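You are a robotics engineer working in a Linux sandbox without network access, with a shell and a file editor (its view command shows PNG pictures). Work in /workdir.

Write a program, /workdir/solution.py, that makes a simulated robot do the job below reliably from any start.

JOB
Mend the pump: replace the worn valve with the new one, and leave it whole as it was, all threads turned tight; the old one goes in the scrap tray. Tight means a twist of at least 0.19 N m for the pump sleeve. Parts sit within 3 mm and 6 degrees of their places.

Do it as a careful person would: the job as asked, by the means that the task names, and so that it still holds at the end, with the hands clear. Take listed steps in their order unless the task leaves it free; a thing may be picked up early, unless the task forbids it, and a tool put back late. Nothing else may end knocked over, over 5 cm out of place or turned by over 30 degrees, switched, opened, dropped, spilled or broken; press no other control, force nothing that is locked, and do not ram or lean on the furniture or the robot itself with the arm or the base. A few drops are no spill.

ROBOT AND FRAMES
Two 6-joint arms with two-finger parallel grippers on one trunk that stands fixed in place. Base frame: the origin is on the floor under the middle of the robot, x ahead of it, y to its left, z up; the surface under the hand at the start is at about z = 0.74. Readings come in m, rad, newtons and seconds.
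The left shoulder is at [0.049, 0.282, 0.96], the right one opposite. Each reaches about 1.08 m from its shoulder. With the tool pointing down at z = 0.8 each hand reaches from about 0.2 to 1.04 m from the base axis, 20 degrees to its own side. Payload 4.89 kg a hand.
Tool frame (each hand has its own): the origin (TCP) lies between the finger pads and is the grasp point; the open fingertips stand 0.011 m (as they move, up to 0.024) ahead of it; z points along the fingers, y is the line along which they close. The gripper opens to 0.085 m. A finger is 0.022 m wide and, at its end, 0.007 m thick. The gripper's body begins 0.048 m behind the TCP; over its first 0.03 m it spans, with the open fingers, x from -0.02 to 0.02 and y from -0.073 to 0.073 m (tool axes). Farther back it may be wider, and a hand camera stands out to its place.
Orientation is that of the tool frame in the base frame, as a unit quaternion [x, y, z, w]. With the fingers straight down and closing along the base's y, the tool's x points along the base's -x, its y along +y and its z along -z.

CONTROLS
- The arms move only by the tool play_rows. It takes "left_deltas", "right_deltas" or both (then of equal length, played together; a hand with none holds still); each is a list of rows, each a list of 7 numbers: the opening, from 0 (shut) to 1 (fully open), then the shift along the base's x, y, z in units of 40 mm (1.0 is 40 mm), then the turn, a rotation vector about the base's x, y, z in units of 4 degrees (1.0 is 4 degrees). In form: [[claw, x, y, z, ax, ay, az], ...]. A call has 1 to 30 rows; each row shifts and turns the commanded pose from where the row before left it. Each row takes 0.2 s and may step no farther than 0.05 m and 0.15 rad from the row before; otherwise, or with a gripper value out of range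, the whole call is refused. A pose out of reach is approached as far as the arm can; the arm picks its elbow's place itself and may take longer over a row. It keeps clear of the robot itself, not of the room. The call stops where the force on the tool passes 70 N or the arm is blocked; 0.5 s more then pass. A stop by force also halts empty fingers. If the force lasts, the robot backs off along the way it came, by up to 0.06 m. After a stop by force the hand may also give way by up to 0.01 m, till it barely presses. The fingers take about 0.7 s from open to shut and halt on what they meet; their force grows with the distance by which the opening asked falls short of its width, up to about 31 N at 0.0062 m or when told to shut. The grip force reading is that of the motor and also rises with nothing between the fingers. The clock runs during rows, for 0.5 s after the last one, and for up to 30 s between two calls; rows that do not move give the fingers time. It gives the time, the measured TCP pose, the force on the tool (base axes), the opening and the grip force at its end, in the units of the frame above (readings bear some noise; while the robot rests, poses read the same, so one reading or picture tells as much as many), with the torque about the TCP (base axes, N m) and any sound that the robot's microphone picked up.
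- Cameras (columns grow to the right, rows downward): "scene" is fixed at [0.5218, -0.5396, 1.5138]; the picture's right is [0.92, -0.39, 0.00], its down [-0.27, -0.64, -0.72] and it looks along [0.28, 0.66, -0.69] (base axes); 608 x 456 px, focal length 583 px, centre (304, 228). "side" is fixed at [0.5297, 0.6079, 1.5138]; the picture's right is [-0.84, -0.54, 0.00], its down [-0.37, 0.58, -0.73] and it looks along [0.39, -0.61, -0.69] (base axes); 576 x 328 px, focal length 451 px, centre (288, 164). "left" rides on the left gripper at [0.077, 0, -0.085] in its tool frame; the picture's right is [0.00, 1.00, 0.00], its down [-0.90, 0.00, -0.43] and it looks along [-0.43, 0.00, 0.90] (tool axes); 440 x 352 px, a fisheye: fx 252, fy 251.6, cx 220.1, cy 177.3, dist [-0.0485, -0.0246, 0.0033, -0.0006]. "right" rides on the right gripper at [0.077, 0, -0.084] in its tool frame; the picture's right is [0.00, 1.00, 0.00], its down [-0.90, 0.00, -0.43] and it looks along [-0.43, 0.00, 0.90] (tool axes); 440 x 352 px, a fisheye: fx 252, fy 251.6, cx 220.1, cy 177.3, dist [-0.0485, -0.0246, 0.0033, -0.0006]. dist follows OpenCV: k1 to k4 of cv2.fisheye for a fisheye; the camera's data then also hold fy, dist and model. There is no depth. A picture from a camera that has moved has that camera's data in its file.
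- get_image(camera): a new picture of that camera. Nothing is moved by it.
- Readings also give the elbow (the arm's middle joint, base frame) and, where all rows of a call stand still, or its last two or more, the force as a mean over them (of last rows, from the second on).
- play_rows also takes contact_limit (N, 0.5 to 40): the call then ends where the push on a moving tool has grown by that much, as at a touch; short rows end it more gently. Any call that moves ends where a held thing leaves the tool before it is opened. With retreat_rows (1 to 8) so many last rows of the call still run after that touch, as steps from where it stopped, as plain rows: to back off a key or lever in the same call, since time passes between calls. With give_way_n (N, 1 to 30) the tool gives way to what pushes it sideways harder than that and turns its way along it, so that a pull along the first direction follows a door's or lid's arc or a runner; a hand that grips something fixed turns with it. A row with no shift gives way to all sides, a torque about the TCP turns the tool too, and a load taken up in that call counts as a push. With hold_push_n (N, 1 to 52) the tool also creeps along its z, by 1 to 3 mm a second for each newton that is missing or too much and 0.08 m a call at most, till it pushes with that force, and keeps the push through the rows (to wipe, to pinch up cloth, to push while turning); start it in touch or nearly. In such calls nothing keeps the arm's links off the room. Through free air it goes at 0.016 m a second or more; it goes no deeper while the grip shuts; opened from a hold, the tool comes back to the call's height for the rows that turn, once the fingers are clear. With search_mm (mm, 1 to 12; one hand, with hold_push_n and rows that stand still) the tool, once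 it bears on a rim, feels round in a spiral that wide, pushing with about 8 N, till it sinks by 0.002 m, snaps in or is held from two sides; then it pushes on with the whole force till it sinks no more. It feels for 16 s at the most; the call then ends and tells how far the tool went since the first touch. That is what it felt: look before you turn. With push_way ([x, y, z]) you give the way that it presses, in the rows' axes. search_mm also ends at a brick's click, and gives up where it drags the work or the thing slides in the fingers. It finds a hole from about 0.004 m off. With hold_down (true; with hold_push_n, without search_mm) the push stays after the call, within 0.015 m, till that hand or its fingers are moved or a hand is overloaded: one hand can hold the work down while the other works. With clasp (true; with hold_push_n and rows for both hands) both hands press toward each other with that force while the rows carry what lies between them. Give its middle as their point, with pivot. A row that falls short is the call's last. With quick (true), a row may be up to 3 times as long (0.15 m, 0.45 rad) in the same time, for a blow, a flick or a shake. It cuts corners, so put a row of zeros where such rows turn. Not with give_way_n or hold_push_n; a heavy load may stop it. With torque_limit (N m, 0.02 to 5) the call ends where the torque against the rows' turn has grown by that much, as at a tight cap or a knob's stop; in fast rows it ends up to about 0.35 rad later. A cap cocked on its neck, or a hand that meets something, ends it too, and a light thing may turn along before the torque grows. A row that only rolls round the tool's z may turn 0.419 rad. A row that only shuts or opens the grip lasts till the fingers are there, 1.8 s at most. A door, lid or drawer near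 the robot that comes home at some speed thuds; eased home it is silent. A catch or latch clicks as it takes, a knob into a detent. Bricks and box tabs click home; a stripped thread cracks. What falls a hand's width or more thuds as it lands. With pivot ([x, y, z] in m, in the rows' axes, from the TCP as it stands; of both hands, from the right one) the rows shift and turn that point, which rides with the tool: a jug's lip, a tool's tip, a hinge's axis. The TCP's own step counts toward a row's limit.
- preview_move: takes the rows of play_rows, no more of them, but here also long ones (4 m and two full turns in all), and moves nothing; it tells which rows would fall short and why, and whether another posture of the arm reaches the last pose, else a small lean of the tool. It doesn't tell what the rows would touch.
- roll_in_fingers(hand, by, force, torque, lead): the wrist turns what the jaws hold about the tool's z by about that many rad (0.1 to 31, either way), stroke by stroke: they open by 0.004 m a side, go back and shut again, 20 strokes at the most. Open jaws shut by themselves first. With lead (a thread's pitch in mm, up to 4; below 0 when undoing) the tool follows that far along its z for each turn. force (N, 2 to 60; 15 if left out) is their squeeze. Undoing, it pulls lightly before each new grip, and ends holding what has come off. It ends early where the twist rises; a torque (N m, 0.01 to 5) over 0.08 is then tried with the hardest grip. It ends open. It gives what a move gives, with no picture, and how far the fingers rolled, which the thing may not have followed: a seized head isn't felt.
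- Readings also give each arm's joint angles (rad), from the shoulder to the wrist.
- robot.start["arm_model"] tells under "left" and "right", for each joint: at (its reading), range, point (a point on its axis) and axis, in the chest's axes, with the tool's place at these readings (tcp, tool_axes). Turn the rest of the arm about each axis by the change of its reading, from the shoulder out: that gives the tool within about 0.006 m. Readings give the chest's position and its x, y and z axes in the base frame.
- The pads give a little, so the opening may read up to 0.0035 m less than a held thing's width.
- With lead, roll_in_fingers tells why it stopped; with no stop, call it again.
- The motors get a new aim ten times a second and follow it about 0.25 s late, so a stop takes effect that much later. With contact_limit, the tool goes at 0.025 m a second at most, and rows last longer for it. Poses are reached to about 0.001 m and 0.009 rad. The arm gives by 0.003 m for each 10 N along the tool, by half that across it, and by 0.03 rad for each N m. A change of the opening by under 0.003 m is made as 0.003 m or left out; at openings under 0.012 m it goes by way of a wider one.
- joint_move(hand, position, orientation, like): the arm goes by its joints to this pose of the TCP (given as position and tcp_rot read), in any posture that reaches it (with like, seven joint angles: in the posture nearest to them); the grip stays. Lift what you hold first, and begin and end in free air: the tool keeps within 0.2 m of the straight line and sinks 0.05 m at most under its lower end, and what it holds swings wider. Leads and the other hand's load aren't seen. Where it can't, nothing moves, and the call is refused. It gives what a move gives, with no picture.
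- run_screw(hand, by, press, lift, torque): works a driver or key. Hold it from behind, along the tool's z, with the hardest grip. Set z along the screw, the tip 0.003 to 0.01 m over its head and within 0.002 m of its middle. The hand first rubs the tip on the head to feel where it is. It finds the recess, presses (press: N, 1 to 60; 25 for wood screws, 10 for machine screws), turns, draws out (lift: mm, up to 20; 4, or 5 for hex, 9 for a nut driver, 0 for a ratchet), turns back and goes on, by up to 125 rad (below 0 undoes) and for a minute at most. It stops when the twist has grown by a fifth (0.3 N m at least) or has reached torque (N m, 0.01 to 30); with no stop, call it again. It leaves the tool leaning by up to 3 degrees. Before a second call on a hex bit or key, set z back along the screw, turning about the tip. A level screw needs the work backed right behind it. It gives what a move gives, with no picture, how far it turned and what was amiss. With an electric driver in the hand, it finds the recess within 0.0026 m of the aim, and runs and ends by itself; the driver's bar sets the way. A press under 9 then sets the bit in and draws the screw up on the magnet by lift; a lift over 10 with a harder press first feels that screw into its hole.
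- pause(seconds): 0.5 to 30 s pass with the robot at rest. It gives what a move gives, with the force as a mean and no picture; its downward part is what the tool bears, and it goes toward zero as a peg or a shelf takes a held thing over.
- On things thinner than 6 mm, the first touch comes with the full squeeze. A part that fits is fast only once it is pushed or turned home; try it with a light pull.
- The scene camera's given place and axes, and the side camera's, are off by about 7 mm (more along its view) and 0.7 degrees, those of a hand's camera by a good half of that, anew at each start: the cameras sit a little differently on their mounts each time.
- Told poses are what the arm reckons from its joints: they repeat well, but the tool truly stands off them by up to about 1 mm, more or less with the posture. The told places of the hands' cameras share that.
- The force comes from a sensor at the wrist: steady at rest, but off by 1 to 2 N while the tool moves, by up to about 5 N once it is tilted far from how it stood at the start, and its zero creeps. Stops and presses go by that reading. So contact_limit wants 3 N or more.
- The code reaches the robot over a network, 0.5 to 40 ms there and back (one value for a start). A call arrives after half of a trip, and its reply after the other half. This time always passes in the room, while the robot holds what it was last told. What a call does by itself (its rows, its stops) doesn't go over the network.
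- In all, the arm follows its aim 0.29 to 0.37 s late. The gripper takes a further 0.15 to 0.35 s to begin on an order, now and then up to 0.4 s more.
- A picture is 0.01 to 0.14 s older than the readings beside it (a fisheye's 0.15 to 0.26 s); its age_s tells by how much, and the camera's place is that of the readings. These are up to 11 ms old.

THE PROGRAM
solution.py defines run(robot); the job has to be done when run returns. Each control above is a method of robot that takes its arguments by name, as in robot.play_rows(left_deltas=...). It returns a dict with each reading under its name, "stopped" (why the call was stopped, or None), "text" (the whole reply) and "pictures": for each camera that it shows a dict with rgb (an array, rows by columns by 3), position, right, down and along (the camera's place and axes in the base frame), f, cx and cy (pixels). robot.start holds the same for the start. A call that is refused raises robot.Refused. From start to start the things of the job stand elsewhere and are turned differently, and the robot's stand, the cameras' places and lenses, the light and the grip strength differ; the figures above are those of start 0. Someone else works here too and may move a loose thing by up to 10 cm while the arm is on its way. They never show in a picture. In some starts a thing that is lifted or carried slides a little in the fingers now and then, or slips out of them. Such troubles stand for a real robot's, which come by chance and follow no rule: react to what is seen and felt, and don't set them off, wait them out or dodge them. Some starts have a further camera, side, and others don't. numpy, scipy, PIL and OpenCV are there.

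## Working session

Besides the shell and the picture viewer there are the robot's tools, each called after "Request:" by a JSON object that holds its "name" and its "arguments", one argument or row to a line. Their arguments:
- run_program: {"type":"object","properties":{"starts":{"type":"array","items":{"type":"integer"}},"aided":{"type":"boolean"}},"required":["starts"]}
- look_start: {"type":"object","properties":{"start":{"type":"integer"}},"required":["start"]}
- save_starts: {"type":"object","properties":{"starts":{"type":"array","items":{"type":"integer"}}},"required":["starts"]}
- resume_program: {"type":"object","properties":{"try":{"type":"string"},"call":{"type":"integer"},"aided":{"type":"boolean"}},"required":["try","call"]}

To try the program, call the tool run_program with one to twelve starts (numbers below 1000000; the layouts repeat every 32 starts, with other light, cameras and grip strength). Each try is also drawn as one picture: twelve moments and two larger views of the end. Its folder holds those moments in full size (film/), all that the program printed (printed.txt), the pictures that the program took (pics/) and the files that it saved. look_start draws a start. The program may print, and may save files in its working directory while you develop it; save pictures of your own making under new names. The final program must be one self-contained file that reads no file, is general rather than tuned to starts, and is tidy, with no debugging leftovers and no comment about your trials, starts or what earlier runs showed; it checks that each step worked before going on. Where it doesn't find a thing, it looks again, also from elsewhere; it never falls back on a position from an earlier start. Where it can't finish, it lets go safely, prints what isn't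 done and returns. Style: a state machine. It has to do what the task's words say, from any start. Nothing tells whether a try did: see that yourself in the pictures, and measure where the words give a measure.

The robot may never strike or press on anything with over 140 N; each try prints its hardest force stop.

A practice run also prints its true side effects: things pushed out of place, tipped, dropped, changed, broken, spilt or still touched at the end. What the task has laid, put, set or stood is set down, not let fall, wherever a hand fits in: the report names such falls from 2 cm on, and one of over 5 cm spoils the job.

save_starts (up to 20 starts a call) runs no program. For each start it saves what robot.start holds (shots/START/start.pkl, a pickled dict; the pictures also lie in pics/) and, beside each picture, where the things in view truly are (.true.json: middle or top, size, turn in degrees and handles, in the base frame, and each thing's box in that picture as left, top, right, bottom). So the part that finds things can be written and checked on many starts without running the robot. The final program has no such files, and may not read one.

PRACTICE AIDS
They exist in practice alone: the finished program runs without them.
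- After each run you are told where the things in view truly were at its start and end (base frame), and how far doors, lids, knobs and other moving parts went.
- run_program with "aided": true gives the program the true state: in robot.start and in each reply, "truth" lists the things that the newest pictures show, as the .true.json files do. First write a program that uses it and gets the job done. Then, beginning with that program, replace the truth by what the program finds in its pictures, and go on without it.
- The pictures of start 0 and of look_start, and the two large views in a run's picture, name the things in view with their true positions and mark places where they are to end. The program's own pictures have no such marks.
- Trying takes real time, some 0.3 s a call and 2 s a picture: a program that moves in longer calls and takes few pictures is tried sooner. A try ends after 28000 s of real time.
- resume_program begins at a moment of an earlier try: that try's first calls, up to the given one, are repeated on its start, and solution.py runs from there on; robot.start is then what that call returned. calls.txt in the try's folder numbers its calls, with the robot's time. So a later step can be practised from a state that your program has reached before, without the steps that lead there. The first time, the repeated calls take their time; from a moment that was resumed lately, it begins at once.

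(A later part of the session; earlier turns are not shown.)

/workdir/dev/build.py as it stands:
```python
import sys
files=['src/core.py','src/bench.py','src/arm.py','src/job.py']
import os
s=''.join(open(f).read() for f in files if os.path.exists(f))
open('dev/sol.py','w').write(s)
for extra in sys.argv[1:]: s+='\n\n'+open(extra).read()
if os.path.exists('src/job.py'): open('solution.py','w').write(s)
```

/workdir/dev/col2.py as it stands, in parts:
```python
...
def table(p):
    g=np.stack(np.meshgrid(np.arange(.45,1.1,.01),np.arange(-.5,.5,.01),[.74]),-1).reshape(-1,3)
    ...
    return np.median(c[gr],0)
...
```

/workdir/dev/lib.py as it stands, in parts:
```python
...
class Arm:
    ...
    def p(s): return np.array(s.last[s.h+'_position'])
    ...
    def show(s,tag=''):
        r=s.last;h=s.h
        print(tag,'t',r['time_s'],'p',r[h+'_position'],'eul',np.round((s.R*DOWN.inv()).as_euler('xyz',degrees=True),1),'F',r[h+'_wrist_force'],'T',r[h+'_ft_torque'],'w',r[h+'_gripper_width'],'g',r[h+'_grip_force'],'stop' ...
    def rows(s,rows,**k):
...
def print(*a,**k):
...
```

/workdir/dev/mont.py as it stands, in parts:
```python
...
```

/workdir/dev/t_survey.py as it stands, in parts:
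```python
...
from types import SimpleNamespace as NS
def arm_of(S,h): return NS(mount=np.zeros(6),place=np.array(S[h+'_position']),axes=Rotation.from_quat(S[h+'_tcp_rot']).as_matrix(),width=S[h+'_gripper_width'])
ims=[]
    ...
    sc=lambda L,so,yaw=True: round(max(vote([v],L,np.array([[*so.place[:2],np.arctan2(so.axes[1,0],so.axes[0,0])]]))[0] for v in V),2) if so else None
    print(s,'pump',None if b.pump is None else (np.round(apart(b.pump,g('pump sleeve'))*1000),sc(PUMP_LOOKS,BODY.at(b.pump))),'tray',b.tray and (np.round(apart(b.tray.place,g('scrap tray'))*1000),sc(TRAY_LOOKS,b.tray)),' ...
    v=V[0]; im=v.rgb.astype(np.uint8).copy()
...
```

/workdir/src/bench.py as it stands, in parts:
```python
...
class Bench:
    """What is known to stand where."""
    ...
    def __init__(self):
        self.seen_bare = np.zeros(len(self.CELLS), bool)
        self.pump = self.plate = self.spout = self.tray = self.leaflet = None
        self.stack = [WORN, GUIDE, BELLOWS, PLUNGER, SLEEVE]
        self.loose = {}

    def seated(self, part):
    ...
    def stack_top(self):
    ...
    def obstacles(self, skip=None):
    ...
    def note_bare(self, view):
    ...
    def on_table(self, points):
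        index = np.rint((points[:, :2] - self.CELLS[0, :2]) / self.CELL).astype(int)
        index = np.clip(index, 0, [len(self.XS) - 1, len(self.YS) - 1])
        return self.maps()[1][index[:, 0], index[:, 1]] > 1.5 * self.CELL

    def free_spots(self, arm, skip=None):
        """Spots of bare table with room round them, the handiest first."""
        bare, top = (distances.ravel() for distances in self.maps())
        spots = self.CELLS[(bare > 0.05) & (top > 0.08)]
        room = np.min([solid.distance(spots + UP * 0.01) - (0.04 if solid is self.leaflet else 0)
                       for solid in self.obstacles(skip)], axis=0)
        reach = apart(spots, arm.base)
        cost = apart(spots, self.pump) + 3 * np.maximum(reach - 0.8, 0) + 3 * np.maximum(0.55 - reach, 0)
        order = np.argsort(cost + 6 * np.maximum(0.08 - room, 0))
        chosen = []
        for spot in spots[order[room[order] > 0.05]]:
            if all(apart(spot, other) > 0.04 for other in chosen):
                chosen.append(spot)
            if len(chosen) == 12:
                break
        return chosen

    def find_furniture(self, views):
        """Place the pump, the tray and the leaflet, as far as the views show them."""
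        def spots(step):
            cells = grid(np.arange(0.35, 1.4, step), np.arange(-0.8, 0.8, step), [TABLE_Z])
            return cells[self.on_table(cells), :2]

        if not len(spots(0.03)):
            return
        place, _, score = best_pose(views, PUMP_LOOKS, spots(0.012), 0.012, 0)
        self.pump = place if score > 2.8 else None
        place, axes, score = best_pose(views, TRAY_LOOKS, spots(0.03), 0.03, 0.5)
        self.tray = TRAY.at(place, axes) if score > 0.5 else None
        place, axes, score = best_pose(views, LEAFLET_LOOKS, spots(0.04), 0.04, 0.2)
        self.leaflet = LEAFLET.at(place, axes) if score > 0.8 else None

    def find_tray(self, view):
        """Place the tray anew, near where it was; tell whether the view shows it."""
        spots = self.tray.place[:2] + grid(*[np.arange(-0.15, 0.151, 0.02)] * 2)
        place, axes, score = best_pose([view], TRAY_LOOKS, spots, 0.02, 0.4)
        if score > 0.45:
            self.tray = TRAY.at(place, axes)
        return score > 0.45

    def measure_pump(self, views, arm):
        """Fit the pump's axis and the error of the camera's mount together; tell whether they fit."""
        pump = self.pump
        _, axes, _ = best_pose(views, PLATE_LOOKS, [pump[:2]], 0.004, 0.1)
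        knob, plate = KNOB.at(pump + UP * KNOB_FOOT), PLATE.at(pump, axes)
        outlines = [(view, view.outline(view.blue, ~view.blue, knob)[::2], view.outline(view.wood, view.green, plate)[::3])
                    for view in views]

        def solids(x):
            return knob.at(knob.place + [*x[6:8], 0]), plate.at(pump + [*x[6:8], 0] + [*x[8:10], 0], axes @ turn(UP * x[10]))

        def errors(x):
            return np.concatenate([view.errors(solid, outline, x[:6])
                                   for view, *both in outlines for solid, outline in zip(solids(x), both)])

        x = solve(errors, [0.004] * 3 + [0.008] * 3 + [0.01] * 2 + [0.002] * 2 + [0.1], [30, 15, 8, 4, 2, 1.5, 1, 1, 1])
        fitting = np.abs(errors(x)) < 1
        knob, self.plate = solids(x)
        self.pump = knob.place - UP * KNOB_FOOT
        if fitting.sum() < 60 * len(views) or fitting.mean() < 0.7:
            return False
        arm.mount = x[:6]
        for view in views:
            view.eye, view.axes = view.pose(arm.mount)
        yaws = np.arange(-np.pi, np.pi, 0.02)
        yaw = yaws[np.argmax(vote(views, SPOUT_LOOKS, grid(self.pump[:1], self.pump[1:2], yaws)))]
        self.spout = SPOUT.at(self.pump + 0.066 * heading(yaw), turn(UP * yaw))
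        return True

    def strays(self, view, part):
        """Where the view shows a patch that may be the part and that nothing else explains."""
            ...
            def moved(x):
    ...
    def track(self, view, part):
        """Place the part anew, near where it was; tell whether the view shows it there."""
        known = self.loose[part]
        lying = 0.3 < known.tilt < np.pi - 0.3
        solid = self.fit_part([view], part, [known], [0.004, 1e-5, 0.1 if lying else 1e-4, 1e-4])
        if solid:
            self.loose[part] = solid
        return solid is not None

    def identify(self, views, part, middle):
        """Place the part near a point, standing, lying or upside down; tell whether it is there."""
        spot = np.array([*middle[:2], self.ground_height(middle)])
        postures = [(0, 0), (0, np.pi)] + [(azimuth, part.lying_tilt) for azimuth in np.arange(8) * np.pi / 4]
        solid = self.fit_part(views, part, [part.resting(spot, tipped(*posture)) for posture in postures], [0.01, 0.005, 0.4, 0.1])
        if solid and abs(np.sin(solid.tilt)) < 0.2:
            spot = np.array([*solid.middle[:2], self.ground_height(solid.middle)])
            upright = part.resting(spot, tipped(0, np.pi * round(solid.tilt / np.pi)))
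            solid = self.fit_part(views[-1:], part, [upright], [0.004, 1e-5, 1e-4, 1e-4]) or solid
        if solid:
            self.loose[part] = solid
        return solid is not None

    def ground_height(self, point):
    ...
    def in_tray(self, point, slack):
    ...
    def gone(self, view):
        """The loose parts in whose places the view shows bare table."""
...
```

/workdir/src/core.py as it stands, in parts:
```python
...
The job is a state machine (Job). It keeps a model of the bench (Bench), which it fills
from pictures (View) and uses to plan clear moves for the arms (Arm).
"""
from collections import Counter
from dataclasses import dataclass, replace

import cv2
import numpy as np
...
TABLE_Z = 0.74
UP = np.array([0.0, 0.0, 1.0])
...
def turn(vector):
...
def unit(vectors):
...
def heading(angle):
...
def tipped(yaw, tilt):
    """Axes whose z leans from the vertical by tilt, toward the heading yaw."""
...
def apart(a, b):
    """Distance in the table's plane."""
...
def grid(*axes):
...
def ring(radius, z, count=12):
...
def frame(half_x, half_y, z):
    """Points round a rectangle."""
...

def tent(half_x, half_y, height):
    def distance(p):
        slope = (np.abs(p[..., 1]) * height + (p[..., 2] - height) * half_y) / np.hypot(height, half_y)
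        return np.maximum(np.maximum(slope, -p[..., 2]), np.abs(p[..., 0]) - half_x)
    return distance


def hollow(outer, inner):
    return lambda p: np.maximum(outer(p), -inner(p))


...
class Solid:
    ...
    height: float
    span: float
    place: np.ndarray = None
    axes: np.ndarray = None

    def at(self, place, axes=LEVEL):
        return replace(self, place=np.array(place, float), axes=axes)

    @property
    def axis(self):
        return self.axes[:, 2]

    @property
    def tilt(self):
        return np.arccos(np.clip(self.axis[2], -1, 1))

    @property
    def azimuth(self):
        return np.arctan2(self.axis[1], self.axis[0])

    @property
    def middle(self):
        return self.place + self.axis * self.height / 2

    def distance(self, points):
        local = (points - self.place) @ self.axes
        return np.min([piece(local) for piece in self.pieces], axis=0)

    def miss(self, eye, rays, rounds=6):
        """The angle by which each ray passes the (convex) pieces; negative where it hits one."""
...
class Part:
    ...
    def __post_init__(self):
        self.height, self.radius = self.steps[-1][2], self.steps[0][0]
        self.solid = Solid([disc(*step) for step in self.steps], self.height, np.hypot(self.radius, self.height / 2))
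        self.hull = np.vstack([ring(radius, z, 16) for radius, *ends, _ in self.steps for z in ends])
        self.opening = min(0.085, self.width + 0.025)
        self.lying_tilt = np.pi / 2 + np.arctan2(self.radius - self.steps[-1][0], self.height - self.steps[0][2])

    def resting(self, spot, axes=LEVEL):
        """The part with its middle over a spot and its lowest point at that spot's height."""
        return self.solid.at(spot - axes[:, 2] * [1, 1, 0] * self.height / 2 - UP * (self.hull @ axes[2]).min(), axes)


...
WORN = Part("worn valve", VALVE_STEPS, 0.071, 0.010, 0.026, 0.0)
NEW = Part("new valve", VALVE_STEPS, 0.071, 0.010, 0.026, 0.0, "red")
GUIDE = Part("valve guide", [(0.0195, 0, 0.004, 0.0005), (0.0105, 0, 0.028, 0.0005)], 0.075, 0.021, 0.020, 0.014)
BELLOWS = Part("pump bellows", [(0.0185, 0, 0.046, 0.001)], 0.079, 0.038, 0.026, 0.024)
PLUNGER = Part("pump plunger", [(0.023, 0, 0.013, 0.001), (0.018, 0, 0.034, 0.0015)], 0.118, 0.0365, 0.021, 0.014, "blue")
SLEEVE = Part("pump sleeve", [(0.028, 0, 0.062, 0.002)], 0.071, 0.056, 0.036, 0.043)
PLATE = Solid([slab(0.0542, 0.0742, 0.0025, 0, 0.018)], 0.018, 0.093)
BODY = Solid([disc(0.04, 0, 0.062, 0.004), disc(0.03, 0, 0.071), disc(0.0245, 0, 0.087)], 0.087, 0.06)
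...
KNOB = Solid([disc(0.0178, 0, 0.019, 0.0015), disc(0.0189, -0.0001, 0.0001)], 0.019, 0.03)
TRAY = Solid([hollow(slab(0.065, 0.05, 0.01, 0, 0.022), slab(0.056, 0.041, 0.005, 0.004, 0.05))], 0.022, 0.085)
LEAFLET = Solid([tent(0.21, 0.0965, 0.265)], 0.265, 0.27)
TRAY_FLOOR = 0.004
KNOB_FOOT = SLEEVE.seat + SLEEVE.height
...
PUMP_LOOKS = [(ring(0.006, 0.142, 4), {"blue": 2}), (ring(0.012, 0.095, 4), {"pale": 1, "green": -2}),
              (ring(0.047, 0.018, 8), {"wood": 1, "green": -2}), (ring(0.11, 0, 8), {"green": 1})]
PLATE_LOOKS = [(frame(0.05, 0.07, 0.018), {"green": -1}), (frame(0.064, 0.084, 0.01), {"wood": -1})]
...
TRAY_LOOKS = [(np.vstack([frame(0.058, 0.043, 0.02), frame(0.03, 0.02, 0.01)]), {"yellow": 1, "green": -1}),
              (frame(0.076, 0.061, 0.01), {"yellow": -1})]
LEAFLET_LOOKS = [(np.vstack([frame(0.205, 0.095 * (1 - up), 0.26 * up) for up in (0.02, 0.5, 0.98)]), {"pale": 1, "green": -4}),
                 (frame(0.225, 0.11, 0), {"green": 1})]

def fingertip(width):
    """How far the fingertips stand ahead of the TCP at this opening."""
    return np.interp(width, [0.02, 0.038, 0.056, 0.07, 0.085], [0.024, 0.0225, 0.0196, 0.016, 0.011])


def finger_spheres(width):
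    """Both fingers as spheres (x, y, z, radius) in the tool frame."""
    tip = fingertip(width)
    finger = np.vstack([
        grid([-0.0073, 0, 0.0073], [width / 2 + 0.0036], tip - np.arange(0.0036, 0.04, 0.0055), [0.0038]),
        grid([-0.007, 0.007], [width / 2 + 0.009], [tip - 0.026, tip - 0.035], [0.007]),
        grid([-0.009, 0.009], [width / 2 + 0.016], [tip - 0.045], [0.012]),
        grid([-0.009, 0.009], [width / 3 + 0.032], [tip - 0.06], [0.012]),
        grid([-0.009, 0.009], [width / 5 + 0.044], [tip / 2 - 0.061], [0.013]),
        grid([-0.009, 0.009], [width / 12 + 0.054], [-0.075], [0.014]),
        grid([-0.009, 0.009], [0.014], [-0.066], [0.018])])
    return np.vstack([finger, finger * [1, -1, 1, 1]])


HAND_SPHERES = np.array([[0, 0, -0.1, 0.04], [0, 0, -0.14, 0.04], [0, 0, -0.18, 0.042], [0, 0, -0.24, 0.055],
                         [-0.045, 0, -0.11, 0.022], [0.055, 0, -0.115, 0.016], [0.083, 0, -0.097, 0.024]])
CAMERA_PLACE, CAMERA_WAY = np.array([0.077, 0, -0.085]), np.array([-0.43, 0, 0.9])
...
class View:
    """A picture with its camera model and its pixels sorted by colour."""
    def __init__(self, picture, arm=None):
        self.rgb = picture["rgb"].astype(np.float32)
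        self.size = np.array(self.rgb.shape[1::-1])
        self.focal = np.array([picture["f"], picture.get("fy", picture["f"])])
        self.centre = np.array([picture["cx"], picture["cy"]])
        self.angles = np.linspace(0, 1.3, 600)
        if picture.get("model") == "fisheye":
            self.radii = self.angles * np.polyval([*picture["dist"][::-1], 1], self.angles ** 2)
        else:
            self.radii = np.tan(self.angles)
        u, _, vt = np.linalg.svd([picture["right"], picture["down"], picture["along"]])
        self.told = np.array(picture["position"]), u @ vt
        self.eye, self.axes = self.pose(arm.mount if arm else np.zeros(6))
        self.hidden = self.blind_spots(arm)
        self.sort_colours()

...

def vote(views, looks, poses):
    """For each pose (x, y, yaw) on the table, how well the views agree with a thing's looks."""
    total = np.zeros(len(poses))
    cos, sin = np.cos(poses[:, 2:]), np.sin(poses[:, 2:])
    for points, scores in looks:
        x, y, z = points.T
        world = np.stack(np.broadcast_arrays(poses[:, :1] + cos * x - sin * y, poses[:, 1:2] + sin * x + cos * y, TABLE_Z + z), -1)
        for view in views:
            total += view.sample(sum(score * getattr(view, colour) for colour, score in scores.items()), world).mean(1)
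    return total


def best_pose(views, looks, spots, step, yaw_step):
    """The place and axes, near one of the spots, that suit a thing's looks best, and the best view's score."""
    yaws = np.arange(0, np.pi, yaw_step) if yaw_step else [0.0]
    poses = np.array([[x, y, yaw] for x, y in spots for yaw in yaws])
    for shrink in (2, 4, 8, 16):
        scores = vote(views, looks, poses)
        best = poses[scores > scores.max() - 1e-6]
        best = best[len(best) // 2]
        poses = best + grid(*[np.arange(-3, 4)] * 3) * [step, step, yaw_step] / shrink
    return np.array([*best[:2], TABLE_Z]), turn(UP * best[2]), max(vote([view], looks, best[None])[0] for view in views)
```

View /workdir/view/m.png

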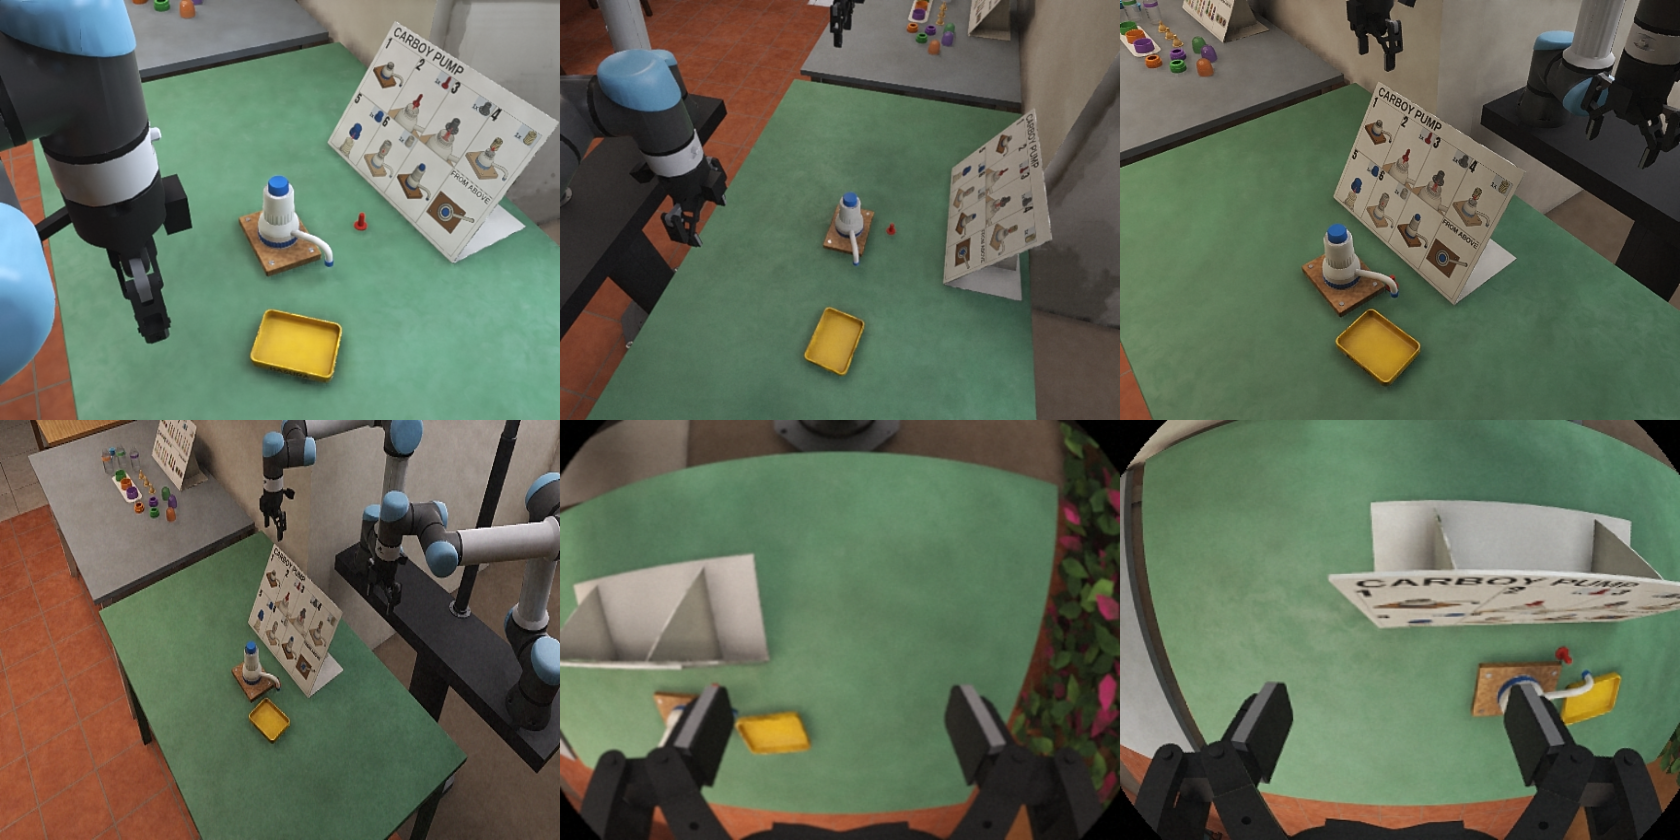

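```bash
cd /workdir && python3 - <<'E'
s=open('src/core.py').read()
a=s.index('def tent('); b=s.index('def hollow(')
s=s[:a]+'''def wedge(half_x, half_y, ridge_y, height):
    """The signed distance to a block that narrows to a ridge along x."""
    def distance(p):
        y, z = p[..., 1] - ridge_y, p[..., 2] - height
        faces = [(side * y * height + z * run) / np.hypot(height, run) for side, run in ((1, half_y - ridge_y), (-1, half_y + ridge_y))]
        return np.max([*faces, -p[..., 2], np.abs(p[..., 0]) - half_x], axis=0)
    return distance


'''+s[b:]
s=s.replace("tent(0.21, 0.0965, 0.265)","wedge(0.21, 0.0965, 0.055, 0.265)").replace("0.265, 0.27)","0.265, 0.28)")
a=s.index('LEAFLET_LOOKS ='); b=s.index('def fingertip(')
s=s[:a]+'''LEAFLET_LOOKS = [(np.vstack([frame(0.2, 0.088, 0), [0, -0.092, 0] + grid(np.linspace(-0.2, 0.2, 5), [0.15], [0.26]),
                             [0, -0.092, 0] + grid(np.linspace(-0.2, 0.2, 5), [0.075], [0.13])]), {"pale": 0.5, "green": -2}),
                 (frame(0.225, 0.11, 0), {"green": 1})]


'''+s[b:]
a=s.index('def best_pose(')
s=s[:a]+'''def best_pose(views, looks, poses, step, yaw_step):
    """The place and axes, near one of the poses, that suit a thing's looks best, and the best view's score."""
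    for shrink in (2, 4, 8, 16):
        scores = vote(views, looks, poses)
        best = poses[scores > scores.max() - 1e-6]
        best = best[len(best) // 2]
        poses = best + grid(*[np.arange(-3, 4)] * 3) * [step, step, yaw_step] / shrink
    return np.array([*best[:2], TABLE_Z]), turn(UP * best[2]), max(vote([view], looks, best[None])[0] for view in views)
'''
s=s.replace('''    total = np.zeros(len(poses))
    cos, sin = np.cos(poses[:, 2:]), np.sin(poses[:, 2:])
    for points, scores in looks:
        x, y, z = points.T
        world = np.stack(np.broadcast_arrays(poses[:, :1] + cos * x - sin * y, poses[:, 1:2] + sin * x + cos * y, TABLE_Z + z), -1)
        for view in views:
''','''    total = np.zeros(len(poses))
    for points, scores in looks:
        world = posed(points, poses)
        for view in views:
''').replace('''def vote(views''','''def posed(points, poses):
    """A thing's points for each of its poses (x, y, yaw) on the table."""
    (x, y, z), cos, sin = points.T, np.cos(poses[:, 2:]), np.sin(poses[:, 2:])
    return np.stack(np.broadcast_arrays(poses[:, :1] + cos * x - sin * y, poses[:, 1:2] + sin * x + cos * y, TABLE_Z + z), -1)


def vote(views''').replace("For each pose (x, y, yaw) on the table, how well","For each pose, how well")
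open('src/core.py','w').write(s)
s=open('src/bench.py').read()
a=s.index('        def spots(step):'); b=s.index('    def find_tray(')
s=s[:a]+'''        def search(looks, foot, step, yaws, least):
            poses = grid(np.arange(0.35, 1.4, step), np.arange(-0.8, 0.8, step), yaws)
            poses = poses[self.on_table(posed(foot, poses)).all(1)]
            if not len(poses):
                return None
            *pose, score = best_pose(views, looks, poses, step, yaws[-1] / len(yaws))
            return pose if score > least else None

        pump = search(PUMP_LOOKS, ring(0.03, 0, 4), 0.012, [0.0], 2.8)
        tray = search(TRAY_LOOKS, ring(0.03, 0, 4), 0.025, np.arange(0, np.pi, 0.5), 0.45)
        leaflet = search(LEAFLET_LOOKS, grid([-0.16, 0.16], [-0.06, 0.03], [0]), 0.03, np.arange(0, 2 * np.pi, 0.15), 0.5)
        self.pump, self.tray, self.leaflet = pump and pump[0], tray and TRAY.at(*tray), leaflet and LEAFLET.at(*leaflet)

'''+s[b:]
s=s.replace('''        spots = self.tray.place[:2] + grid(*[np.arange(-0.15, 0.151, 0.02)] * 2)
        place, axes, score = best_pose([view], TRAY_LOOKS, spots, 0.02, 0.4)''','''        poses = self.tray.place * [1, 1, 0] + grid(*[np.arange(-0.16, 0.161, 0.02)] * 2, np.arange(0, np.pi, 0.4))
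        place, axes, score = best_pose([view], TRAY_LOOKS, poses, 0.02, 0.4)''')
s=s.replace("best_pose(views, PLATE_LOOKS, [pump[:2]], 0.004, 0.1)","best_pose(views, PLATE_LOOKS, grid(pump[:1], pump[1:2], np.arange(0, np.pi, 0.1)), 0.004, 0.1)")
s=s.replace("(points[:, :2] - self.CELLS[0, :2])","(points[..., :2] - self.CELLS[0, :2])").replace("[index[:, 0], index[:, 1]]","[index[..., 0], index[..., 1]]")
open('src/bench.py','w').write(s)
s=open('dev/t_survey.py').read()
s=s.replace("0,.265]",".055,.265]").replace("'%.1fs'","LT.get(s,[0,0])[:2],'%.1fs'").replace("ims=[]","ims=[]; LT=pickle.load(open('dev/leaf.pkl','rb')); LT[18]=([.583,-.326],92)")
s=s.replace("print(s,'pump'","print(s) if 0 else None; 0 and print(s,'pump'").replace("    v=V[0]","    print(s,b.pump is not None,b.tray is not None,b.leaflet and (sc(LEAFLET_LOOKS,b.leaflet),s in LT and (round(apart(b.leaflet.place,LT[s][0])*1000),round((np.degrees(np.arctan2(b.leaflet.axes[1,0],b.leaflet.axes[0,0]))-LT[s][1]+180)%360-180))),'%.1f'%(time.time()-t0),end=' | ')\n    v=V[0]")
open('dev/t_survey.py','w').write(s)
E
python3 dev/build.py; (python3 dev/t_survey.py $(seq 0 15) > /tmp/a.txt 2>&1 &  python3 dev/t_survey.py $(seq 16 31) > /tmp/b.txt 2>&1; wait); cat /tmp/a.txt /tmp/b.txt | sed 's/np.float64//g;s/array//g'; python3 dev/mont.py view/m.png 0.75 2 view/s0.png view/s16.png
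```

```text
0 True True ((1.02), (13, -179)) 1.2 | 1 True True ((1.07), (10, -1)) 1.0 | 2 True True ((0.84), (1, 1)) 1.1 | 3 True True ((0.76), (7, -180)) 1.0 | 4 True True ((0.87), (5, 0)) 1.0 | 5 True True ((1.04), (5, -1)) 1.1 | 6 True True ((1.04), (8, -1)) 0.9 | 7 True True ((0.96), (29, -176)) 1.0 | 8 True True ((1.12), (7, -1)) 1.0 | 9 True True ((1.12), (16, 1)) 1.2 | 10 True True ((1.11), False) 1.0 | 11 True True ((0.76), (4, 179)) 1.0 | 12 True True ((0.82), (13, -177)) 1.1 | 13 True True ((1.02), (9, 0)) 1.1 | 14 True True ((0.69), (14, -2)) 1.1 | 15 True True ((1.09), False) 1.1 | 16 True True ((0.88), (13, 1)) 1.2 | 17 True True ((1.06), (2, 1)) 1.1 | 18 True True ((1.19), (11, 1)) 1.0 | 19 True True ((1.11), False) 1.1 | 20 True True ((1.0), (14, -1)) 1.1 | 21 True True ((0.77), False) 1.1 | 22 True True ((0.96), False) 1.0 | 23 True True ((1.02), False) 1.0 | 24 True True ((0.82), False) 1.0 | 25 True True ((1.06), (14, -1)) 1.0 | 26 True True ((1.07), False) 1.0 | 27 True True ((1.02), (4, 1)) 1.0 | 28 True True ((0.98), False) 1.0 | 29 True True ((1.04), False) 1.0 | 30 True True ((1.06), False) 1.0 | 31 True True ((0.94), False) 1.1 | 
```

View /workdir/view/m.png

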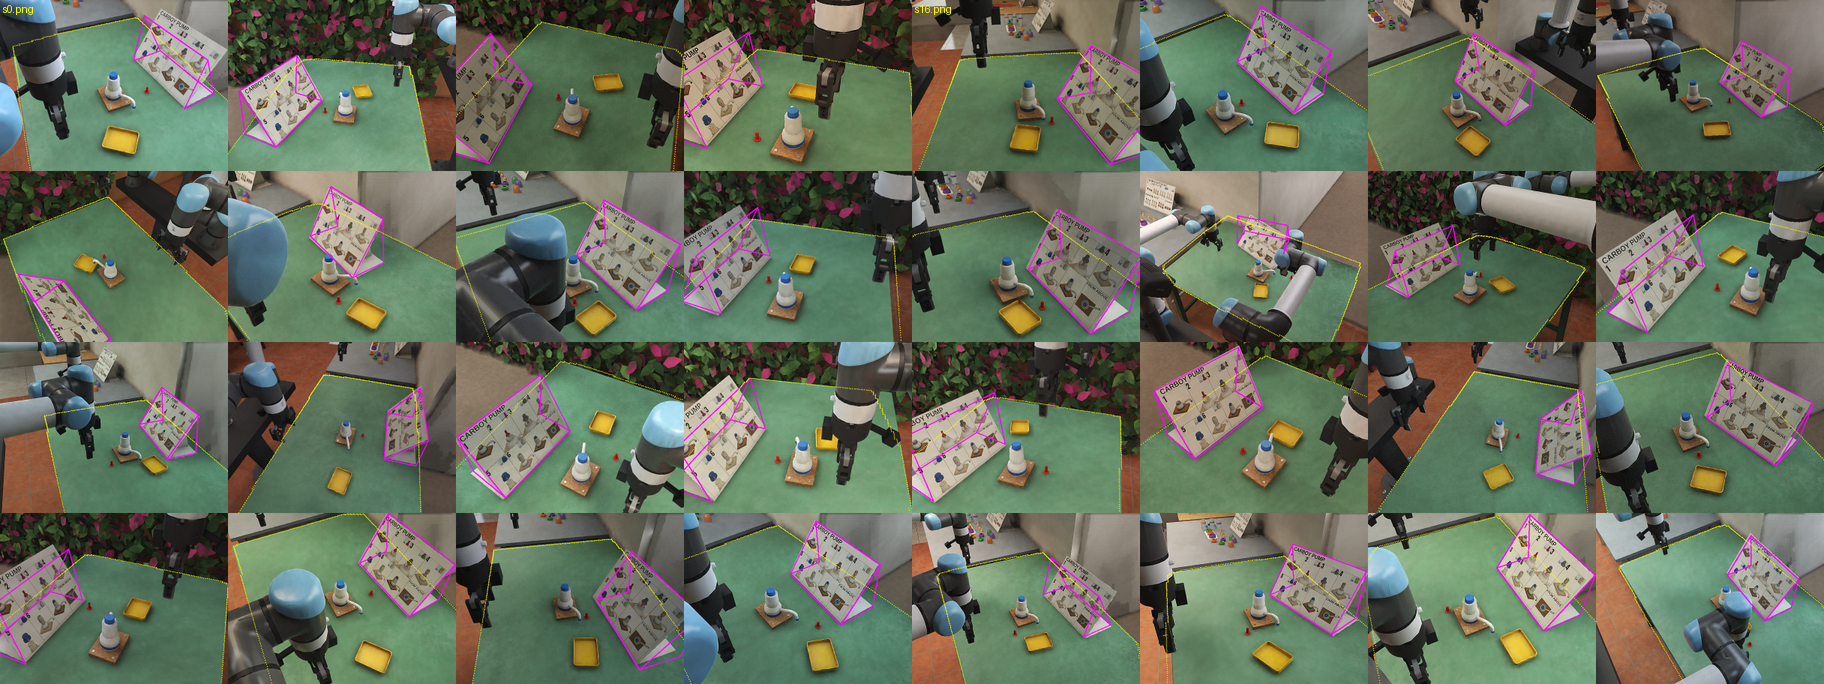

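```bash
cd /workdir && python3 - <<'E'
s=open('src/bench.py').read()
a=s.index('        def search(looks'); b=s.index('    def find_tray(')
s=s[:a]+'''        def candidates(foot, step, yaws):
            poses = grid(np.arange(0.35, 1.4, step), np.arange(-0.8, 0.8, step), yaws)
            return poses[self.on_table(posed(foot, poses)).all(1)]

        body = best_pose(views, BODY, PUMP_LOOKS, candidates(ring(0.03, 0, 4), 0.012, [0.0]), 0.012, 0, 2.8)
        if body:
            self.pump = body.place
            poses = candidates(ring(0.03, 0, 4), 0.025, np.arange(0, np.pi, 0.5))
            self.tray = best_pose(views, TRAY, TRAY_LOOKS, poses, 0.025, 0.5, 0.45)
            poses = candidates(grid([-0.16, 0.16], [-0.06, 0.03], [0]), 0.03, np.arange(0, 2 * np.pi, 0.15))
            facing = apart(posed(np.array([[0, -0.1, 0]]), poses)[:, 0], self.pump) < apart(poses, self.pump)
            self.leaflet = best_pose(views, LEAFLET, LEAFLET_LOOKS, poses[facing], 0.03, 0.15, 0.5)

'''+s[b:]
s=s.replace('''        place, axes, score = best_pose([view], TRAY_LOOKS, poses, 0.02, 0.4)
        if score > 0.45:
            self.tray = TRAY.at(place, axes)
        return score > 0.45''','''        tray = best_pose([view], TRAY, TRAY_LOOKS, poses, 0.02, 0.4, 0.45)
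        self.tray = tray or self.tray
        return tray is not None''')
s=s.replace('''        _, axes, _ = best_pose(views, PLATE_LOOKS, grid(pump[:1], pump[1:2], np.arange(0, np.pi, 0.1)), 0.004, 0.1)
        knob, plate = KNOB.at(pump + UP * KNOB_FOOT), PLATE.at(pump, axes)
''','''        knob = KNOB.at(pump + UP * KNOB_FOOT)
        plate = best_pose(views, PLATE, PLATE_LOOKS, grid(pump[:1], pump[1:2], np.arange(0, np.pi, 0.1)), 0.004, 0.1, -np.inf)
''').replace("axes @ turn(UP * x[10])","plate.axes @ turn(UP * x[10])")
open('src/bench.py','w').write(s)
s=open('src/core.py').read()
a=s.index('def best_pose(')
s=s[:a]+'''def best_pose(views, solid, looks, poses, step, yaw_step, least):
    """The solid at the place, near one of the poses, that suits its looks best; None if no view scores enough."""
    if not len(poses):
        return None
    for shrink in (2, 4, 8, 16):
        scores = vote(views, looks, poses)
        ties = poses[scores > scores.max() - 1e-6]
        best = ties[np.argmin(apart(ties, ties.mean(0)))]
        poses = best + grid(*[np.arange(-3, 4)] * 3) * [step, step, yaw_step] / shrink
    if max(vote([view], looks, best[None])[0] for view in views) < least:
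        return None
    return solid.at([*best[:2], TABLE_Z], turn(UP * best[2]))
'''
s=s.replace("wedge(0.21, 0.0965, 0.055, 0.265)], 0.265, 0.28","wedge(0.22, 0.105, 0.057, 0.28)], 0.28, 0.3")
s=s.replace("def finger_spheres(width):","@lru_cache(maxsize=None)\ndef finger_spheres(width):").replace("from dataclasses import dataclass, replace\n","from dataclasses import dataclass, replace\nfrom functools import lru_cache\n")
s=s.replace('''HAND_SPHERES = np.array([[0, 0, -0.1, 0.04], [0, 0, -0.14, 0.04], [0, 0, -0.18, 0.042], [0, 0, -0.24, 0.055],
                         [-0.045, 0, -0.11, 0.022], [0.055, 0, -0.115, 0.016], [0.083, 0, -0.097, 0.024]])''','''HAND_SPHERES = np.array([[0, 0, -0.1, 0.045], [0, 0, -0.14, 0.046], [0, 0, -0.18, 0.05], [0, 0, -0.24, 0.065],
                         [-0.045, 0, -0.11, 0.027], [0.055, 0, -0.115, 0.021], [0.083, 0, -0.097, 0.028]])''')
s=s.replace('''    @property
    def middle(self):''','''    @property
    def standing(self):
        return self.tilt < 0.3

    @property
    def inverted(self):
        return self.tilt > np.pi - 0.3

    @property
    def lying(self):
        return not (self.standing or self.inverted)

    @property
    def middle(self):''')
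s=s.replace("        self.opening = min(0.085, self.width + 0.025)\n","")
s=s.replace('''    def resting(self''','''    def hold(self, solid):
        """The height of the grip over the foot and the width there; upside down, the part is taken by its foot."""
        return (self.steps[0][2] * 0.4, 2 * self.radius) if solid.inverted else (self.grip, self.width)

    def resting(self''')
s=s.replace("0.075, 0.021, 0.020, 0.014)","0.075, 0.021, 0.020, 0.015)")
open('src/core.py','w').write(s)
s=open('src/bench.py').read()
s=s.replace("        lying = 0.3 < known.tilt < np.pi - 0.3\n","").replace("0.1 if lying else","0.1 if known.lying else").replace("if solid and abs(np.sin(solid.tilt)) < 0.2:","if solid and not solid.lying:")
open('src/bench.py','w').write(s)
E
cat > src/arm.py <<'E'


# ------------------------------------------------------------------ the arms

FULL_OPENING = 0.085
ROW_TIME = 0.2
FREE_SPEED, CARRY_SPEED = 0.2, 0.1
TOUCH = 4.0
HOVER = 0.06


class Setback(Exception):
    """A step didn't go as planned."""


@dataclass(eq=False)
class Pose:
    """A pose of the tool. Its fingers close along a level line; it leans about that line."""
    place: np.ndarray
    yaw: float = 0.0
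    lean: float = 0.0

    def __post_init__(self):
        self.axes = tipped(self.yaw, self.lean) * [-1, 1, -1]

    def shifted(self, shift):
        return Pose(self.place + shift, self.yaw, self.lean)

    def raised(self, height):
        return self.shifted(UP * height)

    def line_to(self, goal, step, angle):
        count = int(np.ceil(max(np.linalg.norm(goal.place - self.place) / step,
                                np.hypot(goal.yaw - self.yaw, goal.lean - self.lean) / angle, 1)))
        return [Pose(self.place + k * (goal.place - self.place), self.yaw + k * (goal.yaw - self.yaw),
                     self.lean + k * (goal.lean - self.lean)) for k in np.arange(1, count + 1) / count]


class Arm:
    """One arm: its readings, its reach and its plain moves."""

    def __init__(self, robot, side):
        self.robot, self.side, self.sign = robot, side, 1 if side == "left" else -1
        self.base = np.add(robot.start["arm_model"][side]["point"][0], robot.start["chest position"])
        self.rest = Pose(np.array([0.42, 0.38 * self.sign, 1.16]), 0.0, -0.3)
        self.mount = np.zeros(6)
        self.held = None
        self.read(robot.start)
        self.opening = FULL_OPENING

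    def read(self, reply):
        def reading(name):
            return np.array(reply[f"{self.side}_{name}"])

        self.place, self.axes = reading("position"), Rotation.from_quat(reading("tcp_rot")).as_matrix()
        self.width, self.twist = float(reading("gripper_width")), reading("ft_torque") @ self.axes[:, 2]
        self.stopped = reply.get("stopped") or ""
        joints = reading("joint angles")
        yaw = np.arctan2(-self.axes[0, 1], self.axes[1, 1])
        yaw += 2 * np.pi * round((joints[-1] - joints[0] - yaw) / (2 * np.pi))
        self.pose = Pose(self.place, yaw, np.arctan2(-self.axes[:, 2] @ heading(yaw), -self.axes[2, 2]))

    def play(self, rows, **options):
        rows = [[self.opening / FULL_OPENING, *map(float, row)] for row in rows]
        self.read(self.robot.play_rows(**{f"{self.side}_deltas": rows}, **options))
        if self.held and self.width < self.held_width - 0.004:
            self.held = None
            raise Setback("a part slipped out of the fingers")

    def wait(self, rows=2):
        self.play([np.zeros(6)] * rows)

    def move(self, goal, speed=None, **options):
        """Go straight to a pose; tell whether the way was free."""
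        speed = speed or (CARRY_SPEED if self.held else FREE_SPEED)
        place, axes, rows = self.place, self.axes, []
        for pose in self.pose.line_to(goal, speed * ROW_TIME, 0.11):
            rows.append([*(pose.place - place) / 0.04, *Rotation.from_matrix(pose.axes @ axes.T).as_rotvec(degrees=True) / 4])
            place, axes = pose.place, pose.axes
        for first in range(0, len(rows), 30):
            self.play(rows[first:first + 30], **options)
            if self.stopped:
                return False
        if np.linalg.norm(goal.place - self.place) > 0.008:
            raise Setback("the arm fell short of its aim")
        return True

    def go(self, goal, speed=None):
        if not self.move(goal, speed):
            raise Setback("the arm was stopped on its way")

    def feel_down(self, pose, beyond=0.006):
        """Sink to a pose and a little beyond; return how far over it the hand touched, or None."""
        for height, speed in ((0.035, 0.025), (0.018, 0.02), (0.007, 0.015), (-beyond, 0.006)):
            if self.place[2] > pose.place[2] + height + 0.002 and not self.move(pose.raised(height), speed, contact_limit=TOUCH):
                return self.place[2] - pose.place[2]
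        return None

    def set_opening(self, opening):
        opening = min(max(opening, 0), FULL_OPENING)
        if abs(opening - self.opening) > 0.002 or abs(opening - self.width) > 0.004:
            self.opening = opening
            self.wait(1)

    def take(self, part, solid):
        """Shut the fingers on a part that stands so; tell whether they found its width."""
        self.set_opening(0)
        self.wait(1)
        if abs(self.width - part.hold(solid)[1]) > 0.003:
            return False
        self.note_hold(part, solid)
        return True

    def note_hold(self, part, solid):
        """Keep the part's pose in the tool frame; the pads square and centre it between them."""
        axis = solid.axis @ self.axes
        self.held, self.held_width = part, self.width
        self.in_hand = part.solid.at((solid.place - self.place) @ self.axes * [1, 0, 1], tipped(0, np.arctan2(axis[0], axis[2])))

    def release(self, gap=0.025):
        self.held = None
        self.set_opening(self.width + gap)
        self.wait(1)

    def roll(self, by, torque):
        """Turn what lies between the jaws along its thread; return why that ended."""
        self.held = None
        self.read(self.robot.roll_in_fingers(hand=self.side, by=by, force=30, lead=np.sign(by) * THREAD_PITCH * 1000, torque=torque))
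        return self.stopped

    def look(self):
        self.wait()
        return View(self.robot.get_image(camera=self.side)["pictures"][self.side], self)

    def links(self, pose, stretch=0.805):
        """The wrist and forearm as spheres, or None where the arm can't take this pose."""
        way = pose.axes[:, 2]
        wrist = pose.place - 0.242 * way - self.base
        radius = np.hypot(*wrist[:2])
        if radius < 0.3:
            return None
        azimuth = np.arctan2(wrist[1], wrist[0]) + self.sign * np.arcsin(0.133 / radius)
        across = heading(azimuth + np.pi / 2)
        if abs(way @ across) > 0.9 or abs(pose.yaw - azimuth) > 2.75:
            return None
        bend = wrist - 0.1 * unit(np.cross(way, across))
        end = bend + self.sign * 0.133 * across
        length = np.linalg.norm(end)
        if not 0.22 < length < stretch:
            return None
        along = (length ** 2 + 0.425 ** 2 - 0.392 ** 2) / (2 * length)
        elbow = unit(end) * along + np.cross(unit(end), across) * np.sqrt(0.425 ** 2 - along ** 2)
        centres = np.vstack([np.linspace(bend, end, 3), np.linspace(end, elbow, 8)[1:]])
        return np.column_stack([self.base + centres, [0.065] * 3 + [0.055] * 7])

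    def room(self, pose, opening, solids, load=()):
        """The least gap between the solids and the arm with its load; negative if it hits them or the table, or can't reach."""
        links = self.links(pose)
        if links is None:
            return -1.0
        spheres = np.vstack([finger_spheres(round(opening, 3)), HAND_SPHERES, *[[*point, 0] for point in load]])
        spheres[:, :3] = pose.place + spheres[:, :3] @ pose.axes.T
        spheres = np.vstack([spheres, links])
        if (spheres[:, 2] - spheres[:, 3])[spheres[:, 3] > 0].min() < TABLE_Z + 0.001:
            return -1.0
        return min([1.0] + [(solid.distance(spheres[:, :3]) - spheres[:, 3]).min() for solid in solids])

    def travel(self, goal, bench, opening=None):
        """Go to a pose over the lowest way that is clear of all on the bench."""
        opening = self.opening if opening is None else opening
        solids = bench.obstacles(self.held)
        load = self.in_hand.place + self.held.hull @ self.in_hand.axes.T if self.held else ()

        def room(pose):
            return self.room(pose, self.width if self.held else max(opening, self.width), solids, load)

        def over(pose, z):
            pose = pose.raised(z - pose.place[2])
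            for _ in range(15):
                if self.links(pose) is not None:
                    break
                pose = pose.shifted(0.01 * unit((self.base - pose.place) * [1, 1, 0]))
            return pose

        at_start = room(self.pose) - 0.002
        wanted = min(0.015, room(goal) - 0.002)
        for z in np.arange(max(self.place[2], goal.place[2]), 1.25, 0.02):
            way = [self.pose, over(self.pose, z), over(goal, z), goal]
            legs = zip(way, way[1:], (min(wanted, at_start), wanted, wanted))
            if wanted > 0 and all(room(pose) >= least for a, b, least in legs for pose in a.line_to(b, 0.015, 0.15)):
                break
        else:
            raise Setback("there is no clear way for the arm")
        for index, (a, b) in enumerate(zip(way, way[1:])):
            if index == 1 and not self.held:
                self.opening = min(opening, FULL_OPENING)
            if index == 1 or np.linalg.norm(a.place - b.place) > 0.001:
                self.go(b)


# ------------------------------------------------------------------ grips and releases

YAWS = sorted(np.radians(np.arange(-210, 211, 15)), key=abs)
LEANS = np.radians([0, -10, 10, -20, 20, -30, 30, -40, 40, -50, 50, -60, 60])
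MOST_LEAN = np.radians(68)
BITE = 0.006


def fits(arm, pose, width, solids, margin):
    """Whether the hand, shut and open, has room at a pose and can come down on it."""
    return (arm.links(pose, 0.805 - margin) is not None and arm.links(pose.raised(HOVER + 0.01)) is not None
            and all(arm.room(pose, min(opening, FULL_OPENING), solids) > margin for opening in (width + 0.025, width)))


def grips(arm, bench, part, solid, leans=LEANS):
    """The poses in which the hand can take a part, the roomiest and plainest first."""
    height, width = part.hold(solid)
    solids = bench.obstacles(part)
    flange = replace(solid, pieces=solid.pieces[:1]) if width < 2 * part.radius - 0.004 else None
    fingers = finger_spheres(width)
    yaws = solid.azimuth + np.pi * np.arange(-2, 3) if solid.lying else YAWS
    plain_lean = 0.35 if solid.lying else 0.7 if solid.inverted else 0.0
    choices = sorted(((yaw, lean) for yaw in yaws for lean in leans), key=lambda c: abs(c[0]) + 5 * abs(abs(c[1]) - plain_lean))
    floor = bench.ground_height(solid.middle) + 0.002
    for margin in (0.012, 0.0015):
        for yaw, lean in choices:
            axes = Pose(solid.place, yaw, lean).axes
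            for higher in (0, 0.003, 0.006):
                place = solid.place + solid.axis * (height + higher) - axes[:, 2] * (fingertip(width) - BITE)
                centres = place + fingers[:, :3] @ axes.T
                lift = UP * max(0, floor - (centres[:, 2] - fingers[:, 3]).min())
                if not flange or (flange.distance(centres + lift) - fingers[:, 3]).min() > 0.0007:
                    pose = Pose(place + lift, yaw, lean)
                    if fits(arm, pose, width, solids, margin):
                        yield pose
                    break


def release_pose(arm, bench, part, in_hand, width, spots, tilt=0.0, askew=(0.0,)):
    """A pose in which the hand rests the part on one of the spots with this tilt, or None.

    askew lists by how much the tilt may fall short, for the part to settle by itself.
    """
    solids = bench.obstacles(part)
    pitch = np.arctan2(-in_hand.axis[0], -in_hand.axis[2])
    exact = min(((sign * tilt - pitch + np.pi) % (2 * np.pi) - np.pi for sign in (1, -1)), key=abs)
    leans = [lean for lean in exact - np.sign(exact) * np.minimum(askew, abs(exact)) if abs(lean) < MOST_LEAN]
    for margin in (0.012, 0.0015):
        for lean in leans:
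            for spot in spots:
                for yaw in YAWS:
                    axes = Pose(spot, yaw, lean).axes
                    pose = Pose(part.resting(spot, axes @ in_hand.axes).place - axes @ in_hand.place, yaw, lean)
                    if fits(arm, pose, width, solids, margin):
                        return pose
    return None
E
cat > src/job.py <<'E'


# ------------------------------------------------------------------ the job

ASSEMBLY = [NEW, GUIDE, BELLOWS, PLUNGER, SLEEVE]
THREAD_PITCH, THREAD_LENGTH = 0.003, 0.006
TIGHTENING_TWIST, PROOF_TWIST = 0.5, 0.35
MOST_TRIES = 8


class Job:
    """The state machine. Each state is a method that returns the next one."""

    def __init__(self, robot):
        self.robot, self.bench = robot, Bench()
        self.arms = [Arm(robot, side) for side in ("left", "right")]
        self.arm = self.main_arm = None
        self.part = self.goal = None
        self.views, self.last_seen, self.tries = [], {}, Counter()
        self.misfit = self.unscrewed = self.scrapped = self.tight = False
        self.trouble = None

    def run(self):
        state = self.survey
        while state:
            key = state.__name__, self.part, self.goal
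            self.tries[key] += 1
            self.attempt = self.tries[key] - 1
            if self.attempt >= MOST_TRIES and state != self.choose:
                self.trouble = self.trouble or f"the step '{state.__name__}' kept failing"
                state = self.give_up
            try:
                state = state()
            except (Setback, self.robot.Refused) as trouble:
                self.trouble, state = str(trouble), self.recover

    # ---- looking

    def survey(self):
        """Find the pump, the tray and the leaflet, from new places at each try."""
        lookouts = [(0, 0, 0), (0.2, -0.12, 0), (0.1, 0.08, 0.7), (0.2, -0.1, -0.7)]
        ahead, aside, yaw = lookouts[self.attempt % len(lookouts)]
        for arm in self.arms:
            arm.go(arm.pose.raised(arm.rest.place[2] - arm.place[2]))
            arm.go(Pose(arm.rest.place + [ahead, aside * arm.sign, 0], yaw * arm.sign, arm.rest.lean))
        views = [arm.look() for arm in self.arms]
        views += [View(self.robot.get_image(camera=name)["pictures"][name])
                  for name in ("scene", "side") if name in self.robot.start["pictures"]]
        for view in views:
            self.bench.note_bare(view)
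        self.views += views
        self.bench.find_furniture(self.views)
        if self.bench.pump is None or not self.bench.tray or (not self.bench.leaflet and self.attempt < 2):
            return self.survey
        self.main_arm = min(self.arms, key=lambda arm: apart(arm.base, self.bench.pump))
        return self.measure

    def measure(self):
        """Look at the pump from several sides, for its axis and for the camera's own error."""
        bench = self.bench
        self.use(self.main_arm)
        knob = UP * (KNOB_FOOT + KNOB.height)
        offset = 0.3 * self.attempt * (-1) ** self.attempt
        views = [self.look_at(bench.pump + knob, 0.25, offset)]
        poses = bench.pump * [1, 1, 0] + grid(*[np.arange(-0.06, 0.061, 0.006)] * 2, [0])
        body = best_pose(views, BODY, PUMP_LOOKS, poses, 0.006, 0, 2.8)
        if not body:
            return self.survey
        bench.pump = body.place
        views += [self.look_at(bench.pump + knob, 0.15, yaw + offset, lean)
                  for yaw, lean in ((1.6, 0), (0, -0.3), (-1.6, 0), (0, 0))]
        if not bench.measure_pump(views, self.arm):
            return self.measure
        bench.find_furniture(self.views + views, keep_pump=True)
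        self.last_seen[NEW] = bench.pump
        return self.choose

    def use(self, arm):
        """Work with this arm, the other one out of the way."""
        for other in self.arms:
            if other is not arm and apart(other.place, other.rest.place) > 0.03:
                other.travel(other.rest, self.bench)
        self.arm = arm

    def viewpoint(self, arm, point, distance, yaw, lean):
        """The clear pose, nearest to this yaw and lean, that has a point in the middle of the hand's picture."""
        choices = sorted(((y, l) for y in YAWS for l in LEANS), key=lambda c: abs(c[0] - yaw) + 2 * abs(c[1] - lean))
        solids = self.bench.obstacles()
        for choice in choices:
            pose = Pose(point, *choice)
            pose = pose.shifted(-pose.axes @ (CAMERA_PLACE + distance * CAMERA_WAY))
            if pose.place[2] > TABLE_Z + 0.1 and arm.room(pose, FULL_OPENING, solids) > 0.02:
                return pose
        return None

    def look_at(self, point, distance, yaw=0.0, lean=0.0):
        for arm in [self.arm] if self.arm.held else sorted(self.arms, key=lambda arm: arm is not self.main_arm):
            for farther in (0, 0.06, 0.15):
                pose = self.viewpoint(arm, point, distance + farther, yaw, lean)
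                if pose:
                    self.use(arm)
                    arm.travel(pose, self.bench, None if arm.held else FULL_OPENING)
                    return self.look()
        raise Setback("no hand can look at that place")

    def look(self):
        """A picture from the working hand; other parts that it shows to have gone are forgotten."""
        view = self.arm.look()
        self.bench.note_bare(view)
        for part in self.bench.gone(view):
            if part is not self.part:
                self.forget(part)
        return view

    def forget(self, part):
        self.last_seen[part] = self.bench.loose.pop(part).middle
        self.scrapped &= part is not WORN

    def search(self):
        """Find a part that isn't where it should be, in widening rounds."""
        part, bench = self.part, self.bench
        centre = np.array([*self.last_seen[part][:2], TABLE_Z])
        places = [(centre, 0.0), (centre, 1.6), (centre, -1.6)]
        places += [(point, 0.0) for radius in (0.25, 0.5) for point in centre + ring(radius, 0, 6) if bench.on_table(point)]
        for point, yaw in places:
            if not any(self.viewpoint(arm, point, 0.34, yaw, 0.0) for arm in self.arms):
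                continue
            for middle in bench.strays(self.look_at(point, 0.34, yaw + 0.4 * self.attempt), part)[:2]:
                views = [self.look_at(middle, 0.19, side) for side in (1.3 * (-1) ** self.attempt, 0.0)]
                if bench.identify(views, part, middle):
                    return self.choose
        self.trouble = f"the {part.name} wasn't found"
        return self.search if self.attempt < 1 else self.give_up

    # ---- deciding

    def choose(self):
        """Work out from the bench's model what comes next."""
        bench = self.bench
        self.trouble = None
        for part in [WORN] + ASSEMBLY:
            if part not in bench.stack and part not in bench.loose:
                self.part, self.goal = part, None
                return self.search
        for part, solid in bench.loose.items():
            if part is WORN and not self.scrapped:
                self.part, self.goal = part, "tray"
                return self.pick_up
            if part is not WORN and not solid.standing:
                self.part, self.goal = part, "aside"
                return self.pick_up
        if WORN in bench.stack or self.misfit:
            self.part = bench.stack[-1]
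            self.goal = "tray" if self.part is WORN else "aside"
            return self.take_off
        if len(bench.stack) < len(ASSEMBLY):
            self.part, self.goal = ASSEMBLY[len(bench.stack)], "pump"
            return self.pick_up
        self.part, self.goal = SLEEVE, None
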